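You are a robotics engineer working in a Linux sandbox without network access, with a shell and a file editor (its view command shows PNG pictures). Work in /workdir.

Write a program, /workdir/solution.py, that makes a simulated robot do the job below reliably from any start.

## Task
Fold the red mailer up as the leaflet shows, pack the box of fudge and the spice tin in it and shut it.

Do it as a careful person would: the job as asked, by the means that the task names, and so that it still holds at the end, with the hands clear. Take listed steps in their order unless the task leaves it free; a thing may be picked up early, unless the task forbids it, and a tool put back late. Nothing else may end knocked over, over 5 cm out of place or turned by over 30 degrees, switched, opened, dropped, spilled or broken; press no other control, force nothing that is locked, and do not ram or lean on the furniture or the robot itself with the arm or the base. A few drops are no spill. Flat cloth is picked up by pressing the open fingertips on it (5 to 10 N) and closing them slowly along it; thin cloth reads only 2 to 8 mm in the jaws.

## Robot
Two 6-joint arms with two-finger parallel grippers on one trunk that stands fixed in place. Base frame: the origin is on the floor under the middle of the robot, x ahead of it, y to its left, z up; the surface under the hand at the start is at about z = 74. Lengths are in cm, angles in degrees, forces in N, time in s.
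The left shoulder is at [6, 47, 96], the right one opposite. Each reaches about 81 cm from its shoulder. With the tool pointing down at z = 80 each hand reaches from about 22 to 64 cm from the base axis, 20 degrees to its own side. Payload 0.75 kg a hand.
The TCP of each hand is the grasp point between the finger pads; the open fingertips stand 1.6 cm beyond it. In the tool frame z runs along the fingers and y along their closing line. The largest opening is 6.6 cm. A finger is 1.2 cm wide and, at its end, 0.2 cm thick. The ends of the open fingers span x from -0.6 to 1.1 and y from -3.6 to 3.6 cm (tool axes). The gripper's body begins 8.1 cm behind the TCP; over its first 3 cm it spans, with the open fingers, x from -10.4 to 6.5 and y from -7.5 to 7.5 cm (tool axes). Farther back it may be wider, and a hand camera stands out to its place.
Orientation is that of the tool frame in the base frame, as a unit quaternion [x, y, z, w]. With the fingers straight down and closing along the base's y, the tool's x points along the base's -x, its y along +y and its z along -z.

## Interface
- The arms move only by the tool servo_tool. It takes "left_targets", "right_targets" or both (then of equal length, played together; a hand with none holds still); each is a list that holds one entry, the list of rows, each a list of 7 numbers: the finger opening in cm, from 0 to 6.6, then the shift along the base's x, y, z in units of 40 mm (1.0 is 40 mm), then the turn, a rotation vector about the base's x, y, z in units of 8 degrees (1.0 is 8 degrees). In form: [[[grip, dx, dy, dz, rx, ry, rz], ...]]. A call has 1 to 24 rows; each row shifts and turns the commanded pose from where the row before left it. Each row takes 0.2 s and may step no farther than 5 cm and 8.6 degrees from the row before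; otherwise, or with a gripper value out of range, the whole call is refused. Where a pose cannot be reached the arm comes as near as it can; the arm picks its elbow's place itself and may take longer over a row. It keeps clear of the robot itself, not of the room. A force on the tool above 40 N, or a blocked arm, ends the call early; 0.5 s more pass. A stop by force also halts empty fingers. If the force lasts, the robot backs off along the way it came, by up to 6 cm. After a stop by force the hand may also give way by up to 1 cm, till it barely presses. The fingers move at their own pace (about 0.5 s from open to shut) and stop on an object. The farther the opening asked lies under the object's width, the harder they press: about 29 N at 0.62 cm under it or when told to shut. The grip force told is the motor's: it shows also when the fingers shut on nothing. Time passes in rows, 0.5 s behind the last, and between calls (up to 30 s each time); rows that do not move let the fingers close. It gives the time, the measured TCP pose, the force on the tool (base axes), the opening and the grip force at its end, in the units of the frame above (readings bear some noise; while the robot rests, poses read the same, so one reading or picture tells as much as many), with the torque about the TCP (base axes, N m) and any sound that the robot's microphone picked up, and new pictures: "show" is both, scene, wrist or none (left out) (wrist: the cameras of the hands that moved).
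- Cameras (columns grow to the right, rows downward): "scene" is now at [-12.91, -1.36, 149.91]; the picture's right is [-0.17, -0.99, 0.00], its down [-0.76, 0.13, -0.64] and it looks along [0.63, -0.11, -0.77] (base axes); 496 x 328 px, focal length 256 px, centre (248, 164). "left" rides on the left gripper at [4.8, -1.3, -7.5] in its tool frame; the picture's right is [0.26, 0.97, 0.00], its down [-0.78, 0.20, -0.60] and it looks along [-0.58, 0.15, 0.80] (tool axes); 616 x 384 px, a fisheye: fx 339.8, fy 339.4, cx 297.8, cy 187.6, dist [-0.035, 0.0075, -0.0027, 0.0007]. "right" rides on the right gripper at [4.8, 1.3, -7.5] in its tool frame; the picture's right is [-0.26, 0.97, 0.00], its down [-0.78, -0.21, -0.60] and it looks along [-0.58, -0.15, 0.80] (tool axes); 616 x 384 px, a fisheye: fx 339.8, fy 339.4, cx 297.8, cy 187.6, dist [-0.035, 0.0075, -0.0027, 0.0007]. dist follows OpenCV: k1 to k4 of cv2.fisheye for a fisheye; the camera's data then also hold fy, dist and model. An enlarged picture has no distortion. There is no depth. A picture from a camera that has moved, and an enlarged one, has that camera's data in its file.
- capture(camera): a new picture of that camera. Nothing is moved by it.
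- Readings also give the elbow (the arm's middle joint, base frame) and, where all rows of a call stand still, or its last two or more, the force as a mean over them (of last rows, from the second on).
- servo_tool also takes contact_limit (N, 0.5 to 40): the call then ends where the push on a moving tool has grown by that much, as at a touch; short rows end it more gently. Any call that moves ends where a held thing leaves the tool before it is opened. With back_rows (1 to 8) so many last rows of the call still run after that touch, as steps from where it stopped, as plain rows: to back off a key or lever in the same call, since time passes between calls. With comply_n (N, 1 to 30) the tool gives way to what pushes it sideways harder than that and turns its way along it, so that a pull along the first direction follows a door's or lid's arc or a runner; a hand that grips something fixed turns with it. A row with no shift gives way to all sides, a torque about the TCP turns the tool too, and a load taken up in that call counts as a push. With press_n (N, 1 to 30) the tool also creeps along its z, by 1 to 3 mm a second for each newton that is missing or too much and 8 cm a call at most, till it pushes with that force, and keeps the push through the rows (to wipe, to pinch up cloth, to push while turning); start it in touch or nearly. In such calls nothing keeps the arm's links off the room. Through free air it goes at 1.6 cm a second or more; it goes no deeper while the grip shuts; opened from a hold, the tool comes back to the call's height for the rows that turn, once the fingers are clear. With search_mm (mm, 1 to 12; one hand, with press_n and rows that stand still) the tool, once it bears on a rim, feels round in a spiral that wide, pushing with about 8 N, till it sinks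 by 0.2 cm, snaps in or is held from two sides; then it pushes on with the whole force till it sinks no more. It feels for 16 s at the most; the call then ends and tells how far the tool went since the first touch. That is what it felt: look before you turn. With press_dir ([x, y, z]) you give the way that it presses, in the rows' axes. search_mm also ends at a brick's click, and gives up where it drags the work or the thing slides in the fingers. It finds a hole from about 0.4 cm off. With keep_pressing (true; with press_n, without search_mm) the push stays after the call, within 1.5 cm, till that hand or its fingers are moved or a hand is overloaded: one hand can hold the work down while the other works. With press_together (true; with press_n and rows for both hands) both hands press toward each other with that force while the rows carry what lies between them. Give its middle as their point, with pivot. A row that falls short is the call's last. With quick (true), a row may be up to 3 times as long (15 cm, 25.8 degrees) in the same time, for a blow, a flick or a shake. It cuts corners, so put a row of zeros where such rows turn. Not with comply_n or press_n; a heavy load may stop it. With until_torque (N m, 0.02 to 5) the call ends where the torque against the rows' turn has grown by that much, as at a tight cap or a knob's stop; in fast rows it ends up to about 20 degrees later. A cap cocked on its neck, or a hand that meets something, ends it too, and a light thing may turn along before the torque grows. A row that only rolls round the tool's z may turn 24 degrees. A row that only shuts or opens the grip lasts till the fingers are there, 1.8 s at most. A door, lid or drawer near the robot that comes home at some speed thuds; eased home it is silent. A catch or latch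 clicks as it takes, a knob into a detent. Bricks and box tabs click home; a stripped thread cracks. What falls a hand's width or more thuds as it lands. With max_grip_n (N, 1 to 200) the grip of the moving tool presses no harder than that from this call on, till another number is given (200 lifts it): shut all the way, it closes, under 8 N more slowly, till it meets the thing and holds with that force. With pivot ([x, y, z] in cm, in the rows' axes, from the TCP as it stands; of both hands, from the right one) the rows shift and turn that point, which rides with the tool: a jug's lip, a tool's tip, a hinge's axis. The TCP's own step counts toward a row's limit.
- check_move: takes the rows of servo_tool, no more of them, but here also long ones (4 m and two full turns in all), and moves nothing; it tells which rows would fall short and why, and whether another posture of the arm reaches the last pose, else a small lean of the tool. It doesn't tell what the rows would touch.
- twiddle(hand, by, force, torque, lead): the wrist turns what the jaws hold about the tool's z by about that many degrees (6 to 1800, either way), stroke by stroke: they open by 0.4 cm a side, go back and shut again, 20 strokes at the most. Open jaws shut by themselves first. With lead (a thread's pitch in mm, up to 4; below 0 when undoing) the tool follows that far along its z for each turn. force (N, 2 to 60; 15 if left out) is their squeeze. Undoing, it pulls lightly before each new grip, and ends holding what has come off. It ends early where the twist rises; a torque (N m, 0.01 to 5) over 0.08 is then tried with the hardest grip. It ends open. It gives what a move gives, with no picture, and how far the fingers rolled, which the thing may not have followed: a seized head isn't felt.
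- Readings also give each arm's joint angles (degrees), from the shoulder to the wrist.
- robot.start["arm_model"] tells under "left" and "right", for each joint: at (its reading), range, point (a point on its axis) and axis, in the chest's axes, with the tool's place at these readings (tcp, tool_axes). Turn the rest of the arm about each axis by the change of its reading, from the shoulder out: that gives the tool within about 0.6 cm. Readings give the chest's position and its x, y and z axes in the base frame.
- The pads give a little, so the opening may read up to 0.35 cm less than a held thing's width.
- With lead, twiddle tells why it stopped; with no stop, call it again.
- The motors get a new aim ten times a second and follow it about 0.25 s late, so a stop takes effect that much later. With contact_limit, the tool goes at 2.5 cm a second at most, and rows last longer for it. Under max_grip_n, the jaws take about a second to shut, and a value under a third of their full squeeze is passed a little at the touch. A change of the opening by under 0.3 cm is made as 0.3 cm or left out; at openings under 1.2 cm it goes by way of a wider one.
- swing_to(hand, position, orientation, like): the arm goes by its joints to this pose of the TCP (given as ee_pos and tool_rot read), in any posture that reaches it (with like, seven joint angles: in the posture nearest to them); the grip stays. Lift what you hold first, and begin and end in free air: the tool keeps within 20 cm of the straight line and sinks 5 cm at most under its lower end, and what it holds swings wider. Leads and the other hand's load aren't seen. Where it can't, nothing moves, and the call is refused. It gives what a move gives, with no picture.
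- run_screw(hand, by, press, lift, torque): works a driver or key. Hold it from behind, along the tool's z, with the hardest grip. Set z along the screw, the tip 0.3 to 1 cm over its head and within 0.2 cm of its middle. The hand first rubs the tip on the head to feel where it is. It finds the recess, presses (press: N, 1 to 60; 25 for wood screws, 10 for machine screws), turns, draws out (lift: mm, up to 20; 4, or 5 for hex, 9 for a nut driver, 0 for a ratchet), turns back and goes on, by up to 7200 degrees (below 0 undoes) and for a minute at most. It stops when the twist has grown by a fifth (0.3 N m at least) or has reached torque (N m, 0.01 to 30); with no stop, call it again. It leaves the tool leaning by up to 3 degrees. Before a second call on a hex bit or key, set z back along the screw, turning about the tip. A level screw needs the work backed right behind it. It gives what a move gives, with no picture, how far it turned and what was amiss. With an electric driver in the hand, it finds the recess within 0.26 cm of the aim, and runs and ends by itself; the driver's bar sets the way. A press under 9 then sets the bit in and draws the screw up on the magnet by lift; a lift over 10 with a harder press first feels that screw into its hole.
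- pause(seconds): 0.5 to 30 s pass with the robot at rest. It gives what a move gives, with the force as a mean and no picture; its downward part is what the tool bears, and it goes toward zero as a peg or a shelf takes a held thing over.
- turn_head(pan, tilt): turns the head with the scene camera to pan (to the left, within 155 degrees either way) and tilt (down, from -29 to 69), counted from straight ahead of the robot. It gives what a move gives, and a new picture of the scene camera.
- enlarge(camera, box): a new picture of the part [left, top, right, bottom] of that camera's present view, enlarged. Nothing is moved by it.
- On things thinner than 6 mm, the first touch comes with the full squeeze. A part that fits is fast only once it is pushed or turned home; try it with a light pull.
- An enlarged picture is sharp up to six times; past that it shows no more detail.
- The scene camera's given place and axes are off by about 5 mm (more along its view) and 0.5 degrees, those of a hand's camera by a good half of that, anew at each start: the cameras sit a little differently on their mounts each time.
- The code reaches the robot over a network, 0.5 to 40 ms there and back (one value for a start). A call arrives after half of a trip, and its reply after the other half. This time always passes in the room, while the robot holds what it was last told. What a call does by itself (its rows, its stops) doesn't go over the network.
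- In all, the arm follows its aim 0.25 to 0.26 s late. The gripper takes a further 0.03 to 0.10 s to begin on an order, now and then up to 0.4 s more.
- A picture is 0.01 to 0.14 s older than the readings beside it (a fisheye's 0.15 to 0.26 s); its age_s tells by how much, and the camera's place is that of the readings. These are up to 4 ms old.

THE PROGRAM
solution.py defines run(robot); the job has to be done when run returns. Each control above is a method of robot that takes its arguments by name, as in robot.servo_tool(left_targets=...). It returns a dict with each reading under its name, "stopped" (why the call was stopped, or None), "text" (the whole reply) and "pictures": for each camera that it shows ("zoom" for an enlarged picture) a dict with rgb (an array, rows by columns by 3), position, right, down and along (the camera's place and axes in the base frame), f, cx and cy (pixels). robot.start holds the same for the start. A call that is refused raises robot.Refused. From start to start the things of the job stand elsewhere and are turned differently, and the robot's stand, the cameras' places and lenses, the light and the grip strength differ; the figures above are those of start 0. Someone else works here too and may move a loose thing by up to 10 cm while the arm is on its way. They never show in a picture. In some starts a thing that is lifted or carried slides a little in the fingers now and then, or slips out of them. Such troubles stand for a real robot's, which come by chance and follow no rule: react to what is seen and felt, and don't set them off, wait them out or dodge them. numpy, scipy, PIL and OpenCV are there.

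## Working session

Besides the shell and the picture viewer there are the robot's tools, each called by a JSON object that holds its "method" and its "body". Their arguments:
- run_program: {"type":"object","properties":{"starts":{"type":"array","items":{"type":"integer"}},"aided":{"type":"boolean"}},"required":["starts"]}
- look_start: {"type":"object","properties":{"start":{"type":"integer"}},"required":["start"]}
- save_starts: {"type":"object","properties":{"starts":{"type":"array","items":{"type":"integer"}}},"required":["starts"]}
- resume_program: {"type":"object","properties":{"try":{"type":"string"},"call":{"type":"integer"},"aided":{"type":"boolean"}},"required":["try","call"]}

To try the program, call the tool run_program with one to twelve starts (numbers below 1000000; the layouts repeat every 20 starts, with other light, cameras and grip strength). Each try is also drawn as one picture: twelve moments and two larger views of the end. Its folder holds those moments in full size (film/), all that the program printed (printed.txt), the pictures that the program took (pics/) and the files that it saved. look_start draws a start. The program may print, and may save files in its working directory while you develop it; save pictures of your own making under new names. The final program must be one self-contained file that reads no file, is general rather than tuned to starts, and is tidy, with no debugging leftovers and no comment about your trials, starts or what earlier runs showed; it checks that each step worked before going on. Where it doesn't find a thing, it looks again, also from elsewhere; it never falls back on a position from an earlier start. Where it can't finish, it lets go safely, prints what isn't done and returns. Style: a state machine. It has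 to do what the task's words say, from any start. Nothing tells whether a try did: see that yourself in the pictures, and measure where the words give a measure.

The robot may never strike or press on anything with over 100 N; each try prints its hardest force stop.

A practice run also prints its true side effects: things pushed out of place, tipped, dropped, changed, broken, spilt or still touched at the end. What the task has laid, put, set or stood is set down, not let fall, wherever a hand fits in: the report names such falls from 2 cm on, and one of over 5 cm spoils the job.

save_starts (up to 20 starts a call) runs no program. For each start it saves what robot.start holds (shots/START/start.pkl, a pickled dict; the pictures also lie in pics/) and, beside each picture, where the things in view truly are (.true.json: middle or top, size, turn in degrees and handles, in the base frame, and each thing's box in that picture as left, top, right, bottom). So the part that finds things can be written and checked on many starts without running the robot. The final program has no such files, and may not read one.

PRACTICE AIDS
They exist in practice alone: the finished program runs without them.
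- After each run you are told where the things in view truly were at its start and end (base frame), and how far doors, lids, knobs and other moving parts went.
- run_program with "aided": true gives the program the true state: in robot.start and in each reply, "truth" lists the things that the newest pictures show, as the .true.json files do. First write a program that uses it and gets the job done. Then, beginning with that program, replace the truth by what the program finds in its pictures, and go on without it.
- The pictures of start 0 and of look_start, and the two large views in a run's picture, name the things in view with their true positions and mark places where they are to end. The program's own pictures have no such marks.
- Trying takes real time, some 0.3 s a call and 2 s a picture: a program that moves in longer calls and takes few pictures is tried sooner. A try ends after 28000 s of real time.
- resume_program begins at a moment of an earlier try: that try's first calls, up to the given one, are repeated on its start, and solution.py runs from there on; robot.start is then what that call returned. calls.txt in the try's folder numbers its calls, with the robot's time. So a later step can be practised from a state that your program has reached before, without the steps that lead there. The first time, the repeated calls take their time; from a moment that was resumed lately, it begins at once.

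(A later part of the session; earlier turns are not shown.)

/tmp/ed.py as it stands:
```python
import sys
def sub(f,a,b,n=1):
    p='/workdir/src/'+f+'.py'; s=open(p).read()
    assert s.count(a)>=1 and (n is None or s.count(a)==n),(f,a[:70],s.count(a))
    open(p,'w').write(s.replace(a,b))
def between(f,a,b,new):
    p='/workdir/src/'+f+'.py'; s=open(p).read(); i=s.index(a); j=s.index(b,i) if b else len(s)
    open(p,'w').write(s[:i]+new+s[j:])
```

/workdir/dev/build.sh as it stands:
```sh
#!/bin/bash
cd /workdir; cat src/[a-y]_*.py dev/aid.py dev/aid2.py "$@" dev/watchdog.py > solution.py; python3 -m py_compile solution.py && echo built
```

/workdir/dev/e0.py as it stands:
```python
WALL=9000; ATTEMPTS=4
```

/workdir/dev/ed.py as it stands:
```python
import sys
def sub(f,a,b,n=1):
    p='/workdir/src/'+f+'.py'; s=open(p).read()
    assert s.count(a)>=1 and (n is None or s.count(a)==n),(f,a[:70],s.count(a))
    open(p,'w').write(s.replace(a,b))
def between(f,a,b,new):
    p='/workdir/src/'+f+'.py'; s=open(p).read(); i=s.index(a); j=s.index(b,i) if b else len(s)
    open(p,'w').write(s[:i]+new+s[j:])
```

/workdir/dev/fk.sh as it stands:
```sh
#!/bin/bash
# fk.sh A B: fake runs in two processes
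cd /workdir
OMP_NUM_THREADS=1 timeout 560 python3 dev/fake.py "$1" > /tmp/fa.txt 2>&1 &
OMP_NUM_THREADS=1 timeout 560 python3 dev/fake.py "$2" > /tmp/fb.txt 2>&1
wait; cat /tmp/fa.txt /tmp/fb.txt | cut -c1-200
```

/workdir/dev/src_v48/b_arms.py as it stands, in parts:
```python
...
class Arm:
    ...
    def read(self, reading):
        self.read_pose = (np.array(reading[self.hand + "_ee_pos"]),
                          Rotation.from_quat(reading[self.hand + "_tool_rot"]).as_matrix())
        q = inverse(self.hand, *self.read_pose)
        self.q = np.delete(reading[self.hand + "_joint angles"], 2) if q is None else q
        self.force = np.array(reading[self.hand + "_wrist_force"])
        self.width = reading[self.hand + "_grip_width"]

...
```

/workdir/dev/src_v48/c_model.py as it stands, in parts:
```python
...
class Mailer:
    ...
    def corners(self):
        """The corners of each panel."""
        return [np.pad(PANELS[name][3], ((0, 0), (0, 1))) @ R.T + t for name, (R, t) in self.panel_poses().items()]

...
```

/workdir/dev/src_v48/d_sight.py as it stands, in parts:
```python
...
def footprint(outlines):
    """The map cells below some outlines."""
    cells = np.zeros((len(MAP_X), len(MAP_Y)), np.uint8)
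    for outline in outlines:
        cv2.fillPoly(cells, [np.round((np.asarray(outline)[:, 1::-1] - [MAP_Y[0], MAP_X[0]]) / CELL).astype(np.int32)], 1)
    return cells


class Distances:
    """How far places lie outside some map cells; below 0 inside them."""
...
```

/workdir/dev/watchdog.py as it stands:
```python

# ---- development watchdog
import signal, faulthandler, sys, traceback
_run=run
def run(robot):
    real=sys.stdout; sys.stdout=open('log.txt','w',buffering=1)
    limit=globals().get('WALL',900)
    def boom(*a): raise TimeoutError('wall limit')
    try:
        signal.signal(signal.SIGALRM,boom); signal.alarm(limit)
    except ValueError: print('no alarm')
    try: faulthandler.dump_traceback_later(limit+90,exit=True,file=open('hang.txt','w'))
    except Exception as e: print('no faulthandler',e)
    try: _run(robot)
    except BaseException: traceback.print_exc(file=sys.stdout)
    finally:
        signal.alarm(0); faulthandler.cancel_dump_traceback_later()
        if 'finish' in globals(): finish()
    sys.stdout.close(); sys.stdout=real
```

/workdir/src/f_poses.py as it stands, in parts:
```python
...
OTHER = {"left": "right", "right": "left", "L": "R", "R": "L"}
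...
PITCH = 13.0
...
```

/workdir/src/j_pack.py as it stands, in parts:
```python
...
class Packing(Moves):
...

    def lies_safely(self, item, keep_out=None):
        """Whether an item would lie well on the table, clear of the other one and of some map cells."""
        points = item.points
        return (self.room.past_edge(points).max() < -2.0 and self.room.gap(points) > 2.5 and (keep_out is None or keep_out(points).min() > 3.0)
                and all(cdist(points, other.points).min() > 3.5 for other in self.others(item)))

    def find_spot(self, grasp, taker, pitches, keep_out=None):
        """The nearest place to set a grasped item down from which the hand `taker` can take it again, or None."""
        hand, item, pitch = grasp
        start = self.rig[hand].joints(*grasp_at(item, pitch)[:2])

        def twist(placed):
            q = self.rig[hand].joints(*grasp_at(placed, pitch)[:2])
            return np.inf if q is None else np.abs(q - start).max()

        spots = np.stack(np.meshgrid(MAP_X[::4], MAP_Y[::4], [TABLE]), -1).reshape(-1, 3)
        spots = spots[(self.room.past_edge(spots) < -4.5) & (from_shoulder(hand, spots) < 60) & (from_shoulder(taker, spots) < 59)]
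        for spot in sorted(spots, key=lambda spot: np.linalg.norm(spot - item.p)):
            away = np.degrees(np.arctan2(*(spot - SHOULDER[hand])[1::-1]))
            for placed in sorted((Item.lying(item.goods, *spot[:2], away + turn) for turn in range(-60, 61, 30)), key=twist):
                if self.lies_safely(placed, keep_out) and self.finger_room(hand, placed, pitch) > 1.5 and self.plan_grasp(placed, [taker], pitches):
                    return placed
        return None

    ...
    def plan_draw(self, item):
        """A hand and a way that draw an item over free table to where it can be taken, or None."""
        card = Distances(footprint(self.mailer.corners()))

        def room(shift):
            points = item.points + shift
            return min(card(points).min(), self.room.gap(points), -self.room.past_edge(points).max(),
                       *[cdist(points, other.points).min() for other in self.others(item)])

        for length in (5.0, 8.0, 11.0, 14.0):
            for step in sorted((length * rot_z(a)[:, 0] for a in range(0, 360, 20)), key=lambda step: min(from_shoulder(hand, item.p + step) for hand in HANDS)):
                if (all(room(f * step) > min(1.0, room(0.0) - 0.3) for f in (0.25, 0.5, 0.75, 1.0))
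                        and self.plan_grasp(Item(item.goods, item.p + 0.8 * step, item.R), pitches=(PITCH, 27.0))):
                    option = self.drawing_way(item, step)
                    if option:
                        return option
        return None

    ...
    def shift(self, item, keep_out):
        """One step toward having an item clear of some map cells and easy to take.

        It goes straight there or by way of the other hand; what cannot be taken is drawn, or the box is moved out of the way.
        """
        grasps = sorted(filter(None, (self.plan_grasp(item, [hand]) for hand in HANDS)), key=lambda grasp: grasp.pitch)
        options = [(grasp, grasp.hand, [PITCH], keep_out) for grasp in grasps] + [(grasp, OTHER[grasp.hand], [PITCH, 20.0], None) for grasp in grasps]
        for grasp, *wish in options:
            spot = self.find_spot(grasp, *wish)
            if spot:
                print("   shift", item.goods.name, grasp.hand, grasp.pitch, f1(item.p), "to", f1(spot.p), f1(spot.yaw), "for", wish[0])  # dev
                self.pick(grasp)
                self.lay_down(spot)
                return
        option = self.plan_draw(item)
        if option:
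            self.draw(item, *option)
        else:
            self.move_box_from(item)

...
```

```bash
cd /workdir; cat src/g_plan.py; cat src/h_moves.py
```

```text
# --------------------------------------------------------------------------
# Choosing where on the table each stage of the job is done
# --------------------------------------------------------------------------
Stage = namedtuple("Stage", "poses angles card supports")
EASY = 2.0
ORIGIN = Mailer(0.0, 0.0, 0.0)


def card_points(m):
    return m.edges(m.at(0, 0, 50))[0][::4]


def build_stages():
    """For each stage, with the mailer at the origin: key poses, the creases at its start, the card's extent, spots that bear a load."""
    flat = ORIGIN
    front = flat.changed(angles={"front": FRONT_REST})
    eared = front.changed(angles={name: 100.0 for name in PANELS if "ear" in name})
    half, walled = eared.changed(angles={"back": BACK_HALFWAY}), eared.changed(angles={"back": 90.0})
    box = flat.changed(angles={name: 90.0 for name in PANELS if name.split()[0] in ("front", "back", "outer", "top", "inner")})

    def stage(shapes, folds=(), left=(), right=()):
        spots = [np.add(fold.hinge, (fold.length + 0.5) * np.array(fold.out)) for fold in folds] + [(-7, -4), (7, -4), (-7, 4), (7, 4)]
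        return Stage([("left", pose) for pose in left] + [("right", pose) for pose in right], shapes[0].angles,
                     np.concatenate([card_points(m) for m in shapes]), np.array([flat.at(*spot) for spot in spots]))

    def lifted(pose, by=8.0):
        return [pose, moved(pose, by * UP)]

    def prying(fold):
        return [moved(finger_at(flat, fold, 0, 1.6), 0.3 * UP), moved(finger_at(flat, fold, 0, 0.8), 9 * UP)]

    def creasing(fold, angle):
        return prying(fold) + [finger_at(flat, fold, a, 0, 1.3) for a in (angle, 130, 110, 80)] + [moved(finger_at(flat, fold, 85, 1.2, 1.3), 5 * UP)]

    def sweeping(side):
        return lifted(ear_sweep(flat, side)[0], 6) + ear_sweep(flat, side)[2::2]

    def holding(side):
        return lifted(front_pinch(flat, side)[0], 6)

    def halfway(side):
        return lifted(round_back_crease(flat, back_ear_pinch(flat, side, *FIRST_PINCHES[side]), BACK_HALFWAY + 1), 6)

    def back_ear(side):
        return (creasing(BACK_EARS[side], EAR_CREASE) + lifted(pinning(flat, EAR_PINS[OTHER[side]]))
                + lifted(back_ear_pinch(flat, side, *FIRST_PINCHES[side]), 7) + halfway(side)[:1])

    def siding(side):
        pushes = ((30, 10, 38, 1.6), (60, 10, 33, 2.2), (90, 7, 22, 5.1, 0, WIDE), (92, 60, 34, 5.1, 0, WIDE), (92, 102, 34, 5.1, 0, WIDE))
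        return prying(SIDE_WALLS[side]) + [side_push(flat, side, *push) for push in pushes] + lifted(side_foot(flat, side, 4.2), 10)

    def winging(side):
        return wing_sweep(box, side, ((8.5, 2.5, 5.0), (8.0, -2.8, 1.5), *SWEEP[::2]))

    second = back_ear_pinch(half, "L", *SECOND_PINCH)
    packing = [moved(grasp_at(packed(box, goods, back), PITCH, goods.width + 0.7), height * UP)
               for goods in PACKED for height, back in ((0, 0), (7.3, 2))]
    return {
        "front wall": stage([flat, front], [FRONT_WALL], [pose for pin in FRONT_PINS for pose in lifted(pinning(flat, pin))],
                            prying(FRONT_EDGE) + creasing(FRONT_WALL, FRONT_CREASE) + holding("R")),
        "left front ear": stage([front], left=sweeping("L") + holding("L"), right=holding("R")),
        "right front ear": stage([front], left=holding("L"), right=sweeping("R")),
        "back ears": stage([eared, half], BACK_EARS.values(), back_ear("L") + holding("L"), back_ear("R")),
        "left side": stage([half, walled], [SIDE_WALLS["L"]],
                           halfway("L") + lifted(second, 5) + lifted(round_back_crease(flat, second, 56), 10) + siding("L"),
                           halfway("R") + lifted(astride(flat, "R", CARD, 3.0, 0.4), 10)),
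        "right side": stage([walled.changed(angles={"outer L": 90.0})], [SIDE_WALLS["R"]], lifted(wall_pinch(flat, "L", 0.8, 3.0)), siding("R")),
        "pack left": stage([box], left=packing),
        "pack right": stage([box], right=packing),
        "lid": stage([box], left=winging("L") + flap_sweep(box) + [wedge(box, 48), wedge(box, TUCKED), on_lid(box, 88, 6.8, 6), lid_front(box)],
                     right=winging("R") + [wall_top(box)]),
    }


STAGES = build_stages()
PLACES = [(x, y, yaw) for x in np.arange(27.0, 42.0, 0.5) for y in np.arange(-4.0, 17.0, 2) for yaw in np.arange(-110.0, -34.0, 5)]


def laid(points, place):
    """Points given for the mailer at the origin, for the mailer at a place."""
    return points @ place.axes.T + [place.x, place.y, 0.0]


def apart(a, b):
    """A rough length of the way from one place of the mailer to another."""
    return np.hypot(a.x - b.x, a.y - b.y) + 0.2 * abs(wrap(a.yaw - b.yaw))


class Plan:
    """A place of the mailer for each stage, and ways between places."""

    def __init__(self, rig, room):
        self.rig, self.room, self.places = rig, room, {}
        last = Mailer(32.0, 6.0, -70.0)
        for name in STAGES:
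            last = self.places[name] = self.best_place(name, last)

    def card_gap(self, points):
        """How far the card keeps from the things on the table and from the robot; what lies flat passes below its platform."""
        return min(self.room.gap(points), (points[:, 0] - PLATFORM_EDGE + 6.0 * (points[:, 2] < TABLE + 1)).min())

    def ease(self, name, place, enough=-np.inf):
        """The least of a stage's margins at a place, roughly in cm; the search ends once it is below `enough`."""
        stage = STAGES[name]
        ease = min(EASY, self.card_gap(laid(stage.card, place)) + 0.3, 0.5 - self.room.past_edge(laid(stage.supports, place)).max())
        for hand, pose in stage.poses:
            if ease < enough:
                break
            pose = carried(pose, ORIGIN, place)
            q = self.rig[hand].joints(*pose[:2])
            if q is None:
                return -9.0
            ease = min(ease, joint_margin(q) / 4, platform_gap((*forward(hand, q), pose[2])) - 0.6, self.room.gap(hand_cloud(pose)))
        return ease

    def best_place(self, name, near):
        best, score = near, self.ease(name, near)
        for place in sorted((Mailer(*place) for place in PLACES), key=lambda place: apart(place, near)):
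            cost = 0.2 + 0.05 * apart(place, near)
            if EASY - cost < score:
                break
            value = self.ease(name, place, score + cost) - cost
            if value > score:
                best, score = place, value
        return best

    def suits(self, name, m):
        """Whether a stage can be done where the mailer lies; less is asked close to the planned place."""
        goal = self.places[name]
        return self.ease(name, m) > min(1.2, self.ease(name, goal) - 0.5) - 0.9 * (apart(m, goal) < 1.4)

    def way(self, m, goal, holds=()):
        """Places on a way, bowed round what stands on the table, that the (hand, pose) in holds can follow."""
        change, card = np.array([goal.x - m.x, goal.y - m.y, wrap(goal.yaw - m.yaw)]), card_points(Mailer(0, 0, 0, m.angles))
        count = int(np.ceil(max(np.hypot(*change[:2]) / 0.7, abs(change[2]) / 2.0, 2)))

        def bowed(bow):
            return [m.changed(f * change + 4 * f * (1 - f) * np.array(bow)) for f in np.linspace(0, 1, count + 1)]

        def cost(bow):
            places = bowed(bow)[1:-1:1 + count // 12]
            crowding = np.mean([max(0.0, 1.5 - self.card_gap(laid(card, place))) ** 2 for place in places])
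            stuck = sum(not self.rig[hand].can_reach([carried(pose, m, place) for place in places], 1.0) for hand, pose in holds)
            return crowding + 100 * stuck + 0.01 * np.linalg.norm(bow)

        return bowed(min(((x, y, f * change[2]) for x in (0, -1.5, -3, -6) for y in (0, -4, 4) for f in (0, -0.25, 0.25)), key=cost))

    def swept(self, m):
        """The map cells that the card or the fingers will pass low over."""
        outlines = []
        for name, stage in STAGES.items():
            goal = self.places[name]
            shapes = [corners for place in self.way(Mailer(m.x, m.y, m.yaw, stage.angles), goal) for corners in place.corners()]
            shapes += [cloud[cloud[:, 2] < TABLE + 3.0] for _, pose in stage.poses for cloud in [hand_cloud(carried(pose, ORIGIN, goal))]]
            outlines += [cv2.convexHull(points[:, :2].astype("f4"))[:, 0] for points in shapes if (points[:, 2] < TABLE + 3.0).any()]
            m = goal
        return footprint(outlines)


# --------------------------------------------------------------------------
# Getting the hands to the mailer, holding it and moving it about
# --------------------------------------------------------------------------
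ASIDE = {hand: (np.array([27.0, -50.0 * s, 97.0]), tool_frame(-UP, [0, 1, 0]), OPEN) for hand, s in MIRROR.items()}


class Moves:
    """What both hands do at every stage."""

    def __init__(self, rig):
        self.rig, self.eyes = rig, Eyes(rig)
        self.mailer = self.room = self.plan = None

    def expect(self, angles):
        self.mailer = self.mailer.changed(angles=angles)

    def look(self, *hands, slack=0.8, loose=()):
        """Bring the mailer's place and its loose creases up to date; with little slack it must not have moved far."""
        before = self.mailer
        self.mailer = self.eyes.follow_mailer(before, hands, slack, dict(loose))
        if slack < 1.0 and apart(before, self.mailer) > 4.0:
            raise Trouble("the mailer is not where it was")

    def rest_pose(self, hand):
        s = -MIRROR[hand]
        return np.array([31.0, 5.0 + 27.0 * s, 95.0]), hand_frame([0, 0, 0], [1, 0, 0], [0, -s, 0]), self.rig[hand].grip

    def rise(self, *hands, height=84.0, **options):
        """Up until the fingertips are at a height: straight, or slanting as little as the other hand and the arms' reach allow."""
        low = [self.rig[hand] for hand in hands if self.rig[hand].tips[2] < height - 0.5]
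        for ahead, aside in ((0, 0), (0, 0.15), (0.2, 0.15), (0, 0.4), (0.4, 0.4), (0, 0.8)) if low else ():
            ways = {arm.hand: through([arm.pose, moved(arm.pose, (height - arm.tips[2]) * np.array([ahead, -aside * MIRROR[arm.hand], 1.0]))], 2.5) for arm in low}
            if not self.rig.hindrance(ways):
                self.rig.follow(ways, free=True, **options)
                return
        if low:
            raise Trouble("found no way up for the hands")

    def leeway(self, pose, other):
        """How far a hand keeps from the other hand, the robot's platform, the mailer and the things on the table."""
        return min(hands_gap(pose, other), platform_gap(pose), self.mailer.clearance([pose]), self.room.gap(hand_cloud(pose)))

    def route(self, hand, goal, other=None, held=None):
        """A way through free air, straight by the joints or round by some roomy poses.

        held is a carried item in the tool's axes; it is kept low, but clear of the table.
        """
        arm, other = self.rig[hand], other or self.rig[OTHER[hand]].pose
        start, s, load, card = arm.target, MIRROR[hand], held and held.points, self.mailer.standing()
        floor = min((p + R @ TIP)[2] for p, R, _ in (start, goal)) - 0.5

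        def aloft(pose):
            p, R, _ = pose
            return moved(pose, UP * max(0.0, floor - (p + R @ TIP)[2], TABLE + 2.3 - (p + load @ R.T)[:, 2].min() if held else 0.0))

        def leeway(pose):
            if not held:
                return self.leeway(pose, other)
            points = pose[0] + load @ pose[1].T
            return min(self.leeway(moved(pose, 0, held.goods.width), other), cdist(points, card).min(), self.room.gap(points))

        need = min(1.8, leeway(start) - 0.3, leeway(goal) - 0.3)
        shifts = [(0, 0, 0), (0, 0, 4), (0, 0, 8), (-1, -7 * s, 3), (-2, -14 * s, 6), (-7, 0, 4), (-14, 0, 6), (-4, 7 * s, 4)]
        shifts += [(0, -4 * s, 0), (3, -8 * s, 0), (-4, -4 * s, 0)] if held else []
        poses = [moved(end, np.array(shift)) for end in (start, goal) for shift in shifts] + [self.rest_pose(hand)]
        last, rest = len(shifts), len(poses) - 1

        @lru_cache(maxsize=None)
        def leg(a, b):
            if a == b:
                return []
            if b == last or arm.can_reach([poses[b]]):
                way = [aloft(pose) for pose in arm.joint_way(poses[b], poses[a])]
                if all(leeway(pose) > need and joint_margin(arm.joints(*pose[:2])) > -2 for pose in way):
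                    return way + way[-1:] * (b != last)
            return None

        def length(chain):
            return sum(np.linalg.norm((poses[a][0] - poses[b][0]) * [1, 1, 4 if held else 1]) + 2 * (a != b) for a, b in zip(chain, chain[1:]))

        for chain in sorted(((0, a, *middle, last + b, last) for a in range(last) for b in range(last) for middle in ((), (rest,))), key=length):
            if all(leg(a, b) is not None for a, b in zip(chain, chain[1:])):
                return [pose for a, b in zip(chain, chain[1:]) for pose in leg(a, b)]
        raise Trouble(f"found no free way for the {hand} hand")

    def travel(self, goals):
        """Move hands through free air, together where their ways keep apart."""
        if len(goals) == 2:
            try:
                ways = {hand: self.route(hand, goals[hand], goals[OTHER[hand]]) for hand in HANDS}
            except Trouble:
                ways = None
            if ways and min(hands_gap(*[way[min(k, len(way) - 1)] for way in ways.values()]) for k in range(max(map(len, ways.values())))) > 2:
                self.rig.follow(ways, free=True)
                return
        for hand in sorted(goals, key=lambda hand: -hands_gap(goals[hand], self.rig[OTHER[hand]].pose)):
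            self.rig.follow({hand: self.route(hand, goals[hand])}, free=True)

    def withdraw(self, *hands):
        self.rise(*hands)
        goals = {hand: self.rest_pose(hand) for hand in hands}
        self.travel({hand: goal for hand, goal in goals.items() if steps_between(self.rig[hand].pose, goal, 2.0, 8.0) > 1})

    def come_down(self, poses, above=0.7, height=83.0):
        """Bring hands from above to a little over some poses."""
        self.travel({hand: moved(pose, UP * max(above + 1, height - (pose[0] + pose[1] @ TIP)[2])) for hand, pose in poses.items()})
        for gap, step in ((above + 1, 2.5), (above, 0.6)):
            self.rig.follow({hand: through([self.rig[hand].target, moved(pose, UP * gap)], step) for hand, pose in poses.items()}, free=True)

    def push_down(self, hand, force, **options):
        """Push straight down; the soft arm needs a command that slants toward its shoulder for that."""
        return self.rig.press(hand, force, unit(-UP + 0.3 * toward_shoulder(hand, self.rig[hand].tips)), **options)

    def hold_down(self, hand, force):
        """From a light touch, build up a push that lasts."""
        for _ in range(3):
            if not (self.push_down(hand, force / 2, rows=4) or self.push_down(hand, force, keep_pressing=True)):
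                return
        raise Trouble(f"the {hand} hand could not hold the mailer down")

    def touch(self, hand):
        """Lower the fingertips onto flat card, and correct the hand's own height by that."""
        arm = self.rig[hand]
        for _ in range(3):
            self.push_down(hand, 4)
            R = arm.pose[1]
            error = TABLE + CARD - (arm.tips[2] - 0.5 * abs(R[2, 0]) - (arm.width / 2 + 0.1) * abs(R[2, 1]))
            print("   touch", hand, f1(error, 2))  # dev
            if error > -0.9:
                arm.base[2] += min(error, 0.8)
                return
        raise Trouble(f"something is in the way of the {hand} fingertips")

    def open_fingers(self, hand, opening, shift=0.0):
        """Open the fingers, and only then lift the limit on their squeeze."""
        pose = moved(self.rig[hand].target, shift, opening)
        self.rig.follow({hand: [pose]}, settle=2)
        self.rig.follow({hand: [pose]}, max_grip_n=200)

    def let_go(self, hand, opening=None, height=84.0):
        """Take the load off a hand, open it and lift it clear; one that points sideways first draws back."""
        arm = self.rig[hand]
        if arm.force[2] > 12:
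            self.push_down(hand, 3)
        if opening is not None:
            self.open_fingers(hand, opening)
        backward = -arm.pose[1][:, 2]
        if backward[2] < 0.6:
            self.rig.line(hand, moved(arm.pose, 9 * backward), free=True)
        self.rise(hand, height=height)

    def pin(self, pin):
        """Hold the base down with shut fingertips."""
        self.come_down({pin.hand: pinning(self.mailer, pin)}, above=0.5)
        self.touch(pin.hand)
        self.hold_down(pin.hand, 21)
        self.note("pinned")

    def clamp(self, hand):
        """Pinch what stands between the fingers, with their tips pressed on the base."""
        self.push_down(hand, 4)
        self.rig[hand].grip = SHUT
        self.push_down(hand, 5, rows=8, max_grip_n=200)
        self.hold_down(hand, 18)
        self.note("clamped")

    def check_pinch(self, hand, what, layers):
        if not layers * CARD - 0.2 < self.rig[hand].width < layers * CARD + 0.45:
            raise Trouble(f"the {hand} hand missed {what}")

    def carry(self, hands, stage):
        """Slide the mailer to a stage's place with the hands that pinch it."""
        m, goal = self.mailer, self.plan.places[stage]
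        if apart(m, goal) < 0.6:
            return
        holds = [(hand, self.rig[hand].target) for hand in hands]
        places = self.plan.way(m, goal, holds)
        ways = {hand: [carried(pose, m, place) for place in places[1:]] for hand, pose in holds}
        for free in set(HANDS) - set(hands):
            if min(hands_gap(pose, self.rig[free].pose) for pose in ways[OTHER[free]]) < 1.5:
                self.withdraw(free)
        self.rig.follow(ways, settle=2)
        self.mailer = places[-1]
        self.note("carried")

    def slide_ways(self, places):
        """A way for a fingertip of each hand on flat card, along as many of some places as the hands can follow."""
        m, options = places[0], {hand: [] for hand in HANDS}
        spots = [("base", 0, 0), ("lid", 0, 17), ("flap", 0, 25)] + [(f"{name} {side}", s * u, v) for side, s in SIDES.items()
                                                                     for name, u, v in (("outer", 12, 0), ("inner", 19, 0), ("wing", 10.5, 17.5))]
        panels = m.panel_poses()
        for name, *spot in spots + [("base", -5.5, 0.5), ("base", 5.5, 0.5)]:
            points = [place.at(*spot, CARD) for place in places]
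            for hand in HANDS if panels[name][0][2, 2] > 0.998 else ():
                for lean, turn in ((0, 0), (15, 0), (30, 0), (42, 0), (0, 45), (15, 45), (30, 45)):
                    poses = [tips_at(point, hand_frame(lean * back, np.cross(UP, camera), camera))
                             for point in points for back in [toward_shoulder(hand, point)] for camera in [rot_z(-MIRROR[hand] * turn) @ back]]
                    count = next((k for k, (point, pose) in enumerate(zip(points, poses)) if self.room.past_edge(point) > -1.0
                                  or self.room.gap(hand_cloud(pose)) < 1.5 or not self.rig[hand].can_reach([pose, moved(pose, 9 * UP)], 5)), len(poses))
                    if count > 2 and m.clearance([poses[0], poses[0]]) > 1.0:
                        options[hand].append((40.0 * count / len(poses) - 0.1 * lean - 0.02 * turn, spot, poses[:count]))
        pairs = sorted(((min(a[0], b[0]) + 0.6 * min(np.hypot(*np.subtract(a[1], b[1])), 32), a[2], b[2])
                        for a in options["left"] for b in options["right"]), key=lambda pair: -pair[0])
        for _, left, right in pairs:
            both = list(zip(left, right))
            if all(a[0][1] > b[0][1] and hands_gap(a, b) > 2.5 for a, b in both[::4] + both[-1:]):
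                return {"left": left[:len(both)], "right": right[:len(both)]}
        raise Trouble("found no way to slide the blank")

    def slide(self, goal):
        """Slide the blank toward a place with a fingertip of each hand on it."""
        rig, ways = self.rig, self.slide_ways(self.plan.way(self.mailer, goal))
        self.come_down({hand: ways[hand][0] for hand in HANDS}, above=1.5)
        self.look()
        rig.follow({hand: through([rig[hand].target, moved(ways[hand][0], 0.5 * UP)], 0.6) for hand in HANDS}, free=True)
        for hand in HANDS:
            self.touch(hand)
            self.push_down(hand, 9)
        before = np.array([rig[hand].tips for hand in HANDS])
        ways = {hand: [moved(pose, UP * (rig[hand].tips[2] - TABLE - CARD)) for pose in ways[hand][1:]] for hand in HANDS}
        for _ in range(4):
            rig.follow(ways, settle=1, press_n=9, press_dir=[0.0, 0.0, -1.0])
            self.note("sliding")
            if max(np.linalg.norm((ways[hand][-1][0] - rig[hand].pose[0])[:2]) for hand in HANDS) < 0.3:
                break
            ways = {hand: through([rig[hand].pose, ways[hand][-1]], 0.5) for hand in HANDS}
        after = np.array([rig[hand].tips for hand in HANDS])
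        turn = wrap(np.degrees(np.angle(complex(*(after[0] - after[1])[:2]) / complex(*(before[0] - before[1])[:2]))))
        centre = after.mean(0) + rot_z(turn) @ (self.mailer.at(0, 0) - before.mean(0))
        self.mailer = Mailer(centre[0], centre[1], self.mailer.yaw + turn, self.mailer.angles)
        self.withdraw(*HANDS)

    def move_box(self, stage):
        """Take the box by a finished side wall and slide it to a stage's place."""
        m = self.mailer
        for side, hand in HAND_OF.items():
            pose = wall_pinch(m, side, 4.0, 3.0)
            ends = [pose, carried(pose, m, self.plan.places[stage])]
            if m.angles["inner " + side] > 80 and self.rig[hand].can_reach(ends + [moved(end, 6 * UP) for end in ends]):
                self.come_down({hand: pose}, above=0.0, height=84.0)
                self.rig.follow({hand: [moved(pose, 0, SHUT)]}, settle=4, max_grip_n=200)
                self.check_pinch(hand, "the side wall", 3)
                self.carry([hand], stage)
                self.let_go(hand, 3.0)
                self.withdraw(hand)
                return
        raise Trouble("cannot reach the box to move it")

    def bring(self, stage):
        """See to it that the mailer lies where a stage can be done."""
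        for _ in range(12):
            if self.plan.suits(stage, self.mailer):
                return
            self.withdraw(*HANDS)
            if self.mailer.angles["inner L"] > 80:
                self.move_box(stage)
            else:
                self.slide(self.plan.places[stage])
            self.look(slack=1.5)
        raise Trouble("could not bring the mailer into reach")
```

```bash
cd /workdir; grep -n "class Distances" -A16 src/*.py | cut -c1-200; grep -n "def footprint" -A10 src/*.py | cut -c1-200; grep -n "def grown" -A4 src/*.py | cut -c1-200
```

```text
src/d_sight.py:196:class Distances:
src/d_sight.py-197-    """How far places lie outside some map cells; below 0 inside them."""
src/d_sight.py-198-
src/d_sight.py-199-    def __init__(self, cells):
src/d_sight.py-200-        outside, inside = (cv2.distanceTransform(np.pad(part.astype(np.uint8), 1, constant_values=edge), cv2.DIST_L2, 5)[1:-1, 1:-1]
src/d_sight.py-201-                           for part, edge in ((cells == 0, 1), (cells > 0, 0)))
src/d_sight.py-202-        self.values = CELL * np.minimum(outside - inside, 200)
src/d_sight.py-203-
src/d_sight.py-204-    def __call__(self, points):
src/d_sight.py-205-        cells = np.round((np.asarray(points)[..., :2] - [MAP_X[0], MAP_Y[0]]) / CELL).astype(int)
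src/d_sight.py-206-        return self.values[tuple(np.moveaxis(np.clip(cells, 0, np.array(self.values.shape) - 1), -1, 0))]
src/d_sight.py-207-
src/d_sight.py-208-
src/d_sight.py-209-class Room:
src/d_sight.py-210-    """The table top, and the things on it that must be left alone."""
src/d_sight.py-211-
src/d_sight.py-212-    def __init__(self, camera, blank, items=()):
src/d_sight.py:188:def footprint(outlines):
src/d_sight.py-189-    """The map cells below some outlines."""
src/d_sight.py-190-    cells = np.zeros((len(MAP_X), len(MAP_Y)), np.uint8)
src/d_sight.py-191-    for outline in outlines:
src/d_sight.py-192-        cv2.fillPoly(cells, [np.round((np.asarray(outline)[:, 1::-1] - [MAP_Y[0], MAP_X[0]]) / CELL).astype(np.int32)], 1)
src/d_sight.py-193-    return cells
src/d_sight.py-194-
src/d_sight.py-195-
src/d_sight.py-196-class Distances:
src/d_sight.py-197-    """How far places lie outside some map cells; below 0 inside them."""
src/d_sight.py-198-
src/d_sight.py:47:def grown(cells, by):
src/d_sight.py-48-    size = 2 * int(round(by / CELL)) + 1
src/d_sight.py-49-    return cv2.dilate(cells, cv2.getStructuringElement(cv2.MORPH_ELLIPSE, (size, size)))
src/d_sight.py-50-
src/d_sight.py-51-
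```

```bash
cd /workdir; python3 - <<'E'
exec(open('/workdir/dev/ed.py').read())
sub('j_pack','def lies_safely(self, item, keep_out=None):','def lies_safely(self, item, keep_out, margin):')
sub('j_pack','(keep_out is None or keep_out(points).min() > 3.0)','keep_out(points).min() > margin')
sub('j_pack','def find_spot(self, grasp, taker, pitches, keep_out=None):','def find_spot(self, grasp, taker, pitches, keep_out, margin):')
sub('j_pack','self.lies_safely(placed, keep_out)','self.lies_safely(placed, keep_out, margin)')
sub('j_pack','''        options = [(grasp, grasp.hand, [PITCH], keep_out) for grasp in grasps] + [(grasp, OTHER[grasp.hand], [PITCH, 20.0], None) for grasp in grasps]
''','''        card = Distances(footprint(self.mailer.corners()))
        options = [(grasp, grasp.hand, [PITCH], keep_out, 3.0) for grasp in grasps]
        options += [(grasp, OTHER[grasp.hand], [PITCH, 20.0], card, 1.2) for grasp in grasps]
''')
E
dev/fk.sh "range(0,10)" "range(10,20)" >/dev/null; grep -c . /tmp/fa.txt /tmp/fb.txt; grep -h -e Trouble -e Traceback -e Error -e "Not done" /tmp/fa.txt /tmp/fb.txt | cut -c1-200; grep -h -c "folded, packed" /tmp/fa.txt /tmp/fb.txt; tail -5 /tmp/fa.txt | cut -c1-200
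```

```text
/tmp/fa.txt:119
/tmp/fb.txt:119
Trouble at 'set the goods aside': could not make room for the mailer.
Trouble at 'set the goods aside': could not make room for the mailer.
Trouble at 'set the goods aside': could not make room for the mailer.
Trouble at 'set the goods aside': could not make room for the mailer.
Trouble at 'set the goods aside': could not make room for the mailer.
Trouble at 'set the goods aside': could not make room for the mailer.
7
7
   carry rows 32 high 0 max 4.4 edge 0 0133444443321000
   carry rows 55 high 20 max 8.0 edge 0 0133333333367777777653210000
   carry rows 65 high 23 max 8.0 edge 0 013333333333336777777776543200000
The mailer is folded, packed and shut.
   t 870 calls 384 pics 49 slides 1 cpu 16
```

```bash
cd /workdir; grep -v "carry rows" /tmp/fa.txt | cut -c1-160 | head -70
```

```text
== layout 0 (36.5 13.0 -60.0)
   shift box of fudge right 13.0 (46.4 -17.6 75.0) to (48.0 -21.0 75.0) (61.8) for right
   on table t 20 gap 9 plat 9 room -0.9 joint 9  (36.5 13.0 -61.0)
The mailer is folded, packed and shut.
   t 783 calls 342 pics 49 slides 1 cpu 14
== layout 1 (23.5 22.0 -88.0)
   shift spice tin left 13.0 (46.8 4.1 75.0) to (46.0 43.0 75.0) (54.3) for left
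   on table t 21 gap 9 plat 9 room -1.8 joint 8  (23.5 22.0 -88.0)
   shift box of fudge right 13.0 (49.4 -10.2 75.0) to (40.0 -1.0 75.0) (83.5) for left
   shift box of fudge left 13.0 (40.0 -1.0 75.0) to (36.0 45.0 75.0) (56.2) for left
The mailer is folded, packed and shut.
   t 868 calls 391 pics 51 slides 2 cpu 18
== layout 2 (42.0 14.0 -65.0)
   drawn right (36.7 -13.6 75.0) (32.9 -10.4 75.0)
   drawn right (32.9 -10.4 75.0) (36.7 -13.6 75.0)
   drawn right (36.7 -13.6 75.0) (32.9 -10.4 75.0)
   drawn right (32.9 -10.4 75.0) (36.7 -13.6 75.0)
   drawn right (36.7 -13.6 75.0) (32.9 -10.4 75.0)
   drawn right (32.9 -10.4 75.0) (36.7 -13.6 75.0)
   drawn right (36.7 -13.6 75.0) (32.9 -10.4 75.0)
   drawn right (32.9 -10.4 75.0) (36.7 -13.6 75.0)
   drawn right (36.7 -13.6 75.0) (32.9 -10.4 75.0)
Trouble at 'set the goods aside': could not make room for the mailer.
   at clear_table > make_room
   t 229 calls 82 pics 0 slides 0 cpu 6
== layout 3 (40.0 19.5 -68.0)
   shift box of fudge left 13.0 (36.0 -2.6 75.0) to (42.0 45.0 75.0) (-63.2) for left
   on table t 20 gap 8.5 plat 3.6 room -1.1 joint 8  (40.0 19.5 -68.0)
   shift spice tin right 38.0 (60.9 -5.5 75.0) to (38.0 -1.0 75.0) (25.2) for left
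   transferred t 82 gap 9 plat 3.4 room 9 joint 16 {'r:spice tin': -0.1} (40.0 19.5 -68.0)
   shift spice tin left 13.0 (38.0 -1.0 75.0) to (52.0 45.0 75.0) (57.5) for left
The mailer is folded, packed and shut.
   t 913 calls 403 pics 52 slides 2 cpu 18
== layout 4 (23.0 5.5 -100.0)
   shift spice tin right 13.0 (35.0 -18.5 75.0) to (52.0 -21.0 75.0) (-30.5) for right
   on table t 19 gap 9 plat 4.3 room -0.7 joint 26  (23.0 5.5 -100.0)
   drawn right (46.7 -13.1 75.0) (42.9 -16.3 75.0)
   drawn right (42.9 -16.3 75.0) (39.0 -19.5 75.0)
   drawn right (39.0 -19.5 75.0) (34.0 -19.5 75.0)
   drawn right (34.0 -19.5 75.0) (29.0 -19.5 75.0)
   drawn right (29.0 -19.5 75.0) (34.0 -19.5 75.0)
   drawn right (34.0 -19.5 75.0) (29.0 -19.5 75.0)
   drawn right (29.0 -19.5 75.0) (34.0 -19.5 75.0)
   drawn right (34.0 -19.5 75.0) (29.0 -19.5 75.0)
Trouble at 'set the goods aside': could not make room for the mailer.
   at clear_table > make_room
   t 227 calls 90 pics 0 slides 0 cpu 10
== layout 5 (29.0 9.0 -55.0)
   shift spice tin right 20.0 (54.0 -5.1 75.0) to (54.0 -15.0 75.0) (3.7) for right
   on table t 21 gap 9 plat 9 room -1.1 joint 6  (29.0 9.0 -55.0)
   drawn right (42.2 -18.6 75.0) (38.4 -21.8 75.0)
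   drawn right (38.4 -21.8 75.0) (33.4 -21.8 75.0)
   drawn right (33.4 -21.8 75.0) (28.7 -20.1 75.0)
   drawn right (28.7 -20.1 75.0) (33.4 -21.8 75.0)
   drawn right (33.4 -21.8 75.0) (28.7 -20.1 75.0)
   drawn right (28.7 -20.1 75.0) (33.4 -21.8 75.0)
   drawn right (33.4 -21.8 75.0) (28.7 -20.1 75.0)
   drawn right (28.7 -20.1 75.0) (33.4 -21.8 75.0)
Trouble at 'set the goods aside': could not make room for the mailer.
   at clear_table > make_room
   t 232 calls 93 pics 0 slides 0 cpu 9
== layout 6 (24.0 14.0 -87.0)
   shift box of fudge left 13.0 (40.4 -4.8 75.0) to (40.0 37.0 75.0) (13.6) for left
   on table t 20 gap 9 plat 9 room -1.6 joint 5  (24.0 14.0 -87.0)
   shift spice tin right 13.0 (52.3 -6.3 75.0) to (54.0 -13.0 75.0) (5.3) for right
The mailer is folded, packed and shut.
   t 855 calls 372 pics 50 slides 1 cpu 18
== layout 7 (36.0 18.0 -80.0)
   shift spice tin right 13.0 (40.7 -13.2 75.0) to (52.0 -17.0 75.0) (-26.9) for right
   on table t 20 gap 9 plat 8.3 room -0.5 joint 27  (36.0 18.0 -80.0)
```

```bash
cd /workdir; python3 - <<'E'
exec(open('/workdir/dev/ed.py').read())
sub('j_pack','''[PITCH, 20.0], card, 1.2) for grasp in grasps]''','''[PITCH, 20.0], card, margin) for margin in (1.2, -np.inf) for grasp in grasps]''')
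E
dev/fk.sh "range(0,10)" "range(10,20)" >/dev/null; grep -h -e Trouble -e Traceback -e Error -e "Not done" /tmp/fa.txt /tmp/fb.txt | cut -c1-200; grep -h -c "folded, packed" /tmp/fa.txt /tmp/fb.txt; cat /tmp/fa.txt /tmp/fb.txt | grep -e "^==" -e shift -e drawn -e cpu| cut -c1-110
```

```text
10
10
== layout 0 (36.5 13.0 -60.0)
   shift box of fudge right 13.0 (46.4 -17.6 75.0) to (48.0 -21.0 75.0) (61.8) for right
   t 783 calls 342 pics 49 slides 1 cpu 11
== layout 1 (23.5 22.0 -88.0)
   shift spice tin left 13.0 (46.8 4.1 75.0) to (46.0 43.0 75.0) (54.3) for left
   shift box of fudge right 13.0 (49.4 -10.2 75.0) to (40.0 -1.0 75.0) (83.5) for left
   shift box of fudge left 13.0 (40.0 -1.0 75.0) to (36.0 45.0 75.0) (56.2) for left
   t 868 calls 391 pics 51 slides 2 cpu 15
== layout 2 (42.0 14.0 -65.0)
   shift box of fudge right 13.0 (36.7 -13.6 75.0) to (32.0 -5.0 75.0) (88.2) for left
   shift box of fudge left 13.0 (32.0 -5.0 75.0) to (44.0 39.0 75.0) (-41.9) for left
   shift spice tin right 38.0 (66.1 -13.9 75.0) to (56.0 -17.0 75.0) (61.0) for right
   t 829 calls 376 pics 49 slides 1 cpu 12
== layout 3 (40.0 19.5 -68.0)
   shift box of fudge left 13.0 (36.0 -2.6 75.0) to (42.0 45.0 75.0) (-63.2) for left
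   shift spice tin right 38.0 (60.9 -5.5 75.0) to (38.0 -1.0 75.0) (25.2) for left
   shift spice tin left 13.0 (38.0 -1.0 75.0) to (52.0 45.0 75.0) (57.5) for left
   t 913 calls 403 pics 52 slides 2 cpu 16
== layout 4 (23.0 5.5 -100.0)
   shift spice tin right 13.0 (35.0 -18.5 75.0) to (52.0 -21.0 75.0) (-30.5) for right
   shift box of fudge right 20.0 (46.7 -13.1 75.0) to (40.0 -1.0 75.0) (83.5) for left
   shift box of fudge left 13.0 (40.0 -1.0 75.0) to (40.0 37.0 75.0) (-46.4) for left
   t 859 calls 387 pics 51 slides 2 cpu 16
== layout 5 (29.0 9.0 -55.0)
   shift spice tin right 20.0 (54.0 -5.1 75.0) to (54.0 -15.0 75.0) (3.7) for right
   shift box of fudge right 13.0 (42.2 -18.6 75.0) to (36.0 -3.0 75.0) (-4.3) for left
   shift box of fudge left 13.0 (36.0 -3.0 75.0) to (46.0 37.0 75.0) (16.0) for left
   t 845 calls 379 pics 49 slides 1 cpu 14
== layout 6 (24.0 14.0 -87.0)
   shift box of fudge left 13.0 (40.4 -4.8 75.0) to (40.0 37.0 75.0) (13.6) for left
   shift spice tin right 13.0 (52.3 -6.3 75.0) to (54.0 -13.0 75.0) (5.3) for right
   t 855 calls 372 pics 50 slides 1 cpu 15
== layout 7 (36.0 18.0 -80.0)
   shift spice tin right 13.0 (40.7 -13.2 75.0) to (52.0 -17.0 75.0) (-26.9) for right
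   drawn right (60.3 -8.1 75.0) (55.3 -8.1 75.0)
   shift box of fudge right 20.0 (55.3 -8.1 75.0) to (28.0 -7.0 75.0) (91.2) for left
   shift box of fudge left 13.0 (28.0 -7.0 75.0) to (46.0 41.0 75.0) (21.5) for left
   t 870 calls 389 pics 49 slides 1 cpu 13
== layout 8 (28.0 -1.5 -118.0)
   shift spice tin right 13.0 (42.5 -28.7 75.0) to (40.0 -33.0 75.0) (-37.6) for right
   t 856 calls 375 pics 53 slides 2 cpu 15
== layout 9 (36.0 18.5 -123.0)
   shift box of fudge left 33.0 (41.1 -9.7 75.0) to (60.0 35.0 75.0) (47.5) for left
   shift spice tin right 13.0 (53.4 -7.6 75.0) to (36.0 -3.0 75.0) (25.7) for left
   shift spice tin left 13.0 (36.0 -3.0 75.0) to (30.0 43.0 75.0) (50.5) for left
   t 870 calls 384 pics 49 slides 1 cpu 14
== layout 10 (32.5 23.0 -88.0)
   shift box of fudge right 13.0 (44.4 -1.9 75.0) to (40.0 -1.0 75.0) (83.5) for left
   shift box of fudge left 13.0 (40.0 -1.0 75.0) to (44.0 45.0 75.0) (-63.0) for left
   shift spice tin right 20.0 (53.8 -3.9 75.0) to (32.0 -5.0 75.0) (118.2) for left
   shift spice tin left 13.0 (32.0 -5.0 75.0) to (32.0 53.0 75.0) (73.0) for left
   t 917 calls 410 pics 50 slides 1 cpu 17
== layout 11 (42.0 8.5 -170.0)
   shift spice tin right 13.0 (49.4 -21.6 75.0) to (52.0 -41.0 75.0) (67.4) for right
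   shift box of fudge right 13.0 (45.7 -31.1 75.0) to (60.0 -47.0 75.0) (60.0) for right
   t 889 calls 385 pics 52 slides 2 cpu 18
== layout 12 (40.5 21.0 -155.0)
   shift box of fudge left 13.0 (25.4 -4.3 75.0) to (58.0 43.0 75.0) (-34.4) for left
   t 807 calls 353 pics 51 slides 2 cpu 16
== layout 13 (31.5 8.5 -51.0)
   shift spice tin right 27.0 (59.1 -10.1 75.0) to (56.0 -17.0 75.0) (61.0) for right
   t 770 calls 341 pics 49 slides 1 cpu 12
== layout 14 (24.0 4.5 -88.0)
   shift box of fudge right 13.0 (39.0 -13.5 75.0) to (36.0 -3.0 75.0) (-4.3) for left
   shift box of fudge left 13.0 (36.0 -3.0 75.0) to (36.0 37.0 75.0) (11.6) for left
   t 844 calls 371 pics 51 slides 2 cpu 18
== layout 15 (27.5 22.5 -89.0)
   shift box of fudge left 20.0 (33.9 -5.0 75.0) to (54.0 39.0 75.0) (-39.5) for left
   shift spice tin left 20.0 (52.4 3.9 75.0) to (42.0 43.0 75.0) (53.7) for left
   t 853 calls 376 pics 50 slides 1 cpu 16
== layout 16 (30.0 20.0 -70.0)
   shift box of fudge right 20.0 (51.1 -2.8 75.0) to (28.0 -7.0 75.0) (91.2) for left
   shift box of fudge left 13.0 (28.0 -7.0 75.0) to (36.0 43.0 75.0) (22.4) for left
   shift spice tin right 13.0 (48.5 -12.3 75.0) to (28.0 -7.0 75.0) (121.2) for left
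   shift spice tin left 13.0 (28.0 -7.0 75.0) to (50.0 43.0 75.0) (-35.2) for left
   t 864 calls 391 pics 48 slides 1 cpu 14
== layout 17 (37.5 24.5 -82.0)
   shift box of fudge right 13.0 (34.9 -10.7 75.0) to (32.0 -5.0 75.0) (88.2) for left
   shift box of fudge left 13.0 (32.0 -5.0 75.0) to (48.0 47.0 75.0) (-60.0) for left
   shift spice tin right 13.0 (47.6 -8.2 75.0) to (36.0 -3.0 75.0) (-4.3) for left
   shift spice tin left 13.0 (36.0 -3.0 75.0) to (36.0 53.0 75.0) (71.3) for left
   t 862 calls 388 pics 48 slides 1 cpu 14
== layout 18 (33.5 13.0 -103.0)
   shift box of fudge right 13.0 (38.4 -12.9 75.0) to (32.0 -5.0 75.0) (88.2) for left
   shift box of fudge left 13.0 (32.0 -5.0 75.0) to (62.0 29.0 75.0) (-47.8) for left
   shift spice tin right 13.0 (53.7 -12.4 75.0) to (54.0 -15.0 75.0) (-26.3) for right
   t 856 calls 381 pics 49 slides 1 cpu 16
== layout 19 (29.0 22.0 -80.0)
   shift box of fudge right 13.0 (31.6 -6.5 75.0) to (32.0 -3.0 75.0) (89.4) for left
   shift box of fudge left 13.0 (32.0 -3.0 75.0) to (40.0 45.0 75.0) (56.6) for left
   shift spice tin left 27.0 (50.5 -0.5 75.0) to (58.0 39.0 75.0) (21.3) for left
   t 847 calls 380 pics 49 slides 1 cpu 15
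```

```bash
cd /workdir; dev/build.sh dev/e0.py
```

```text
built
```

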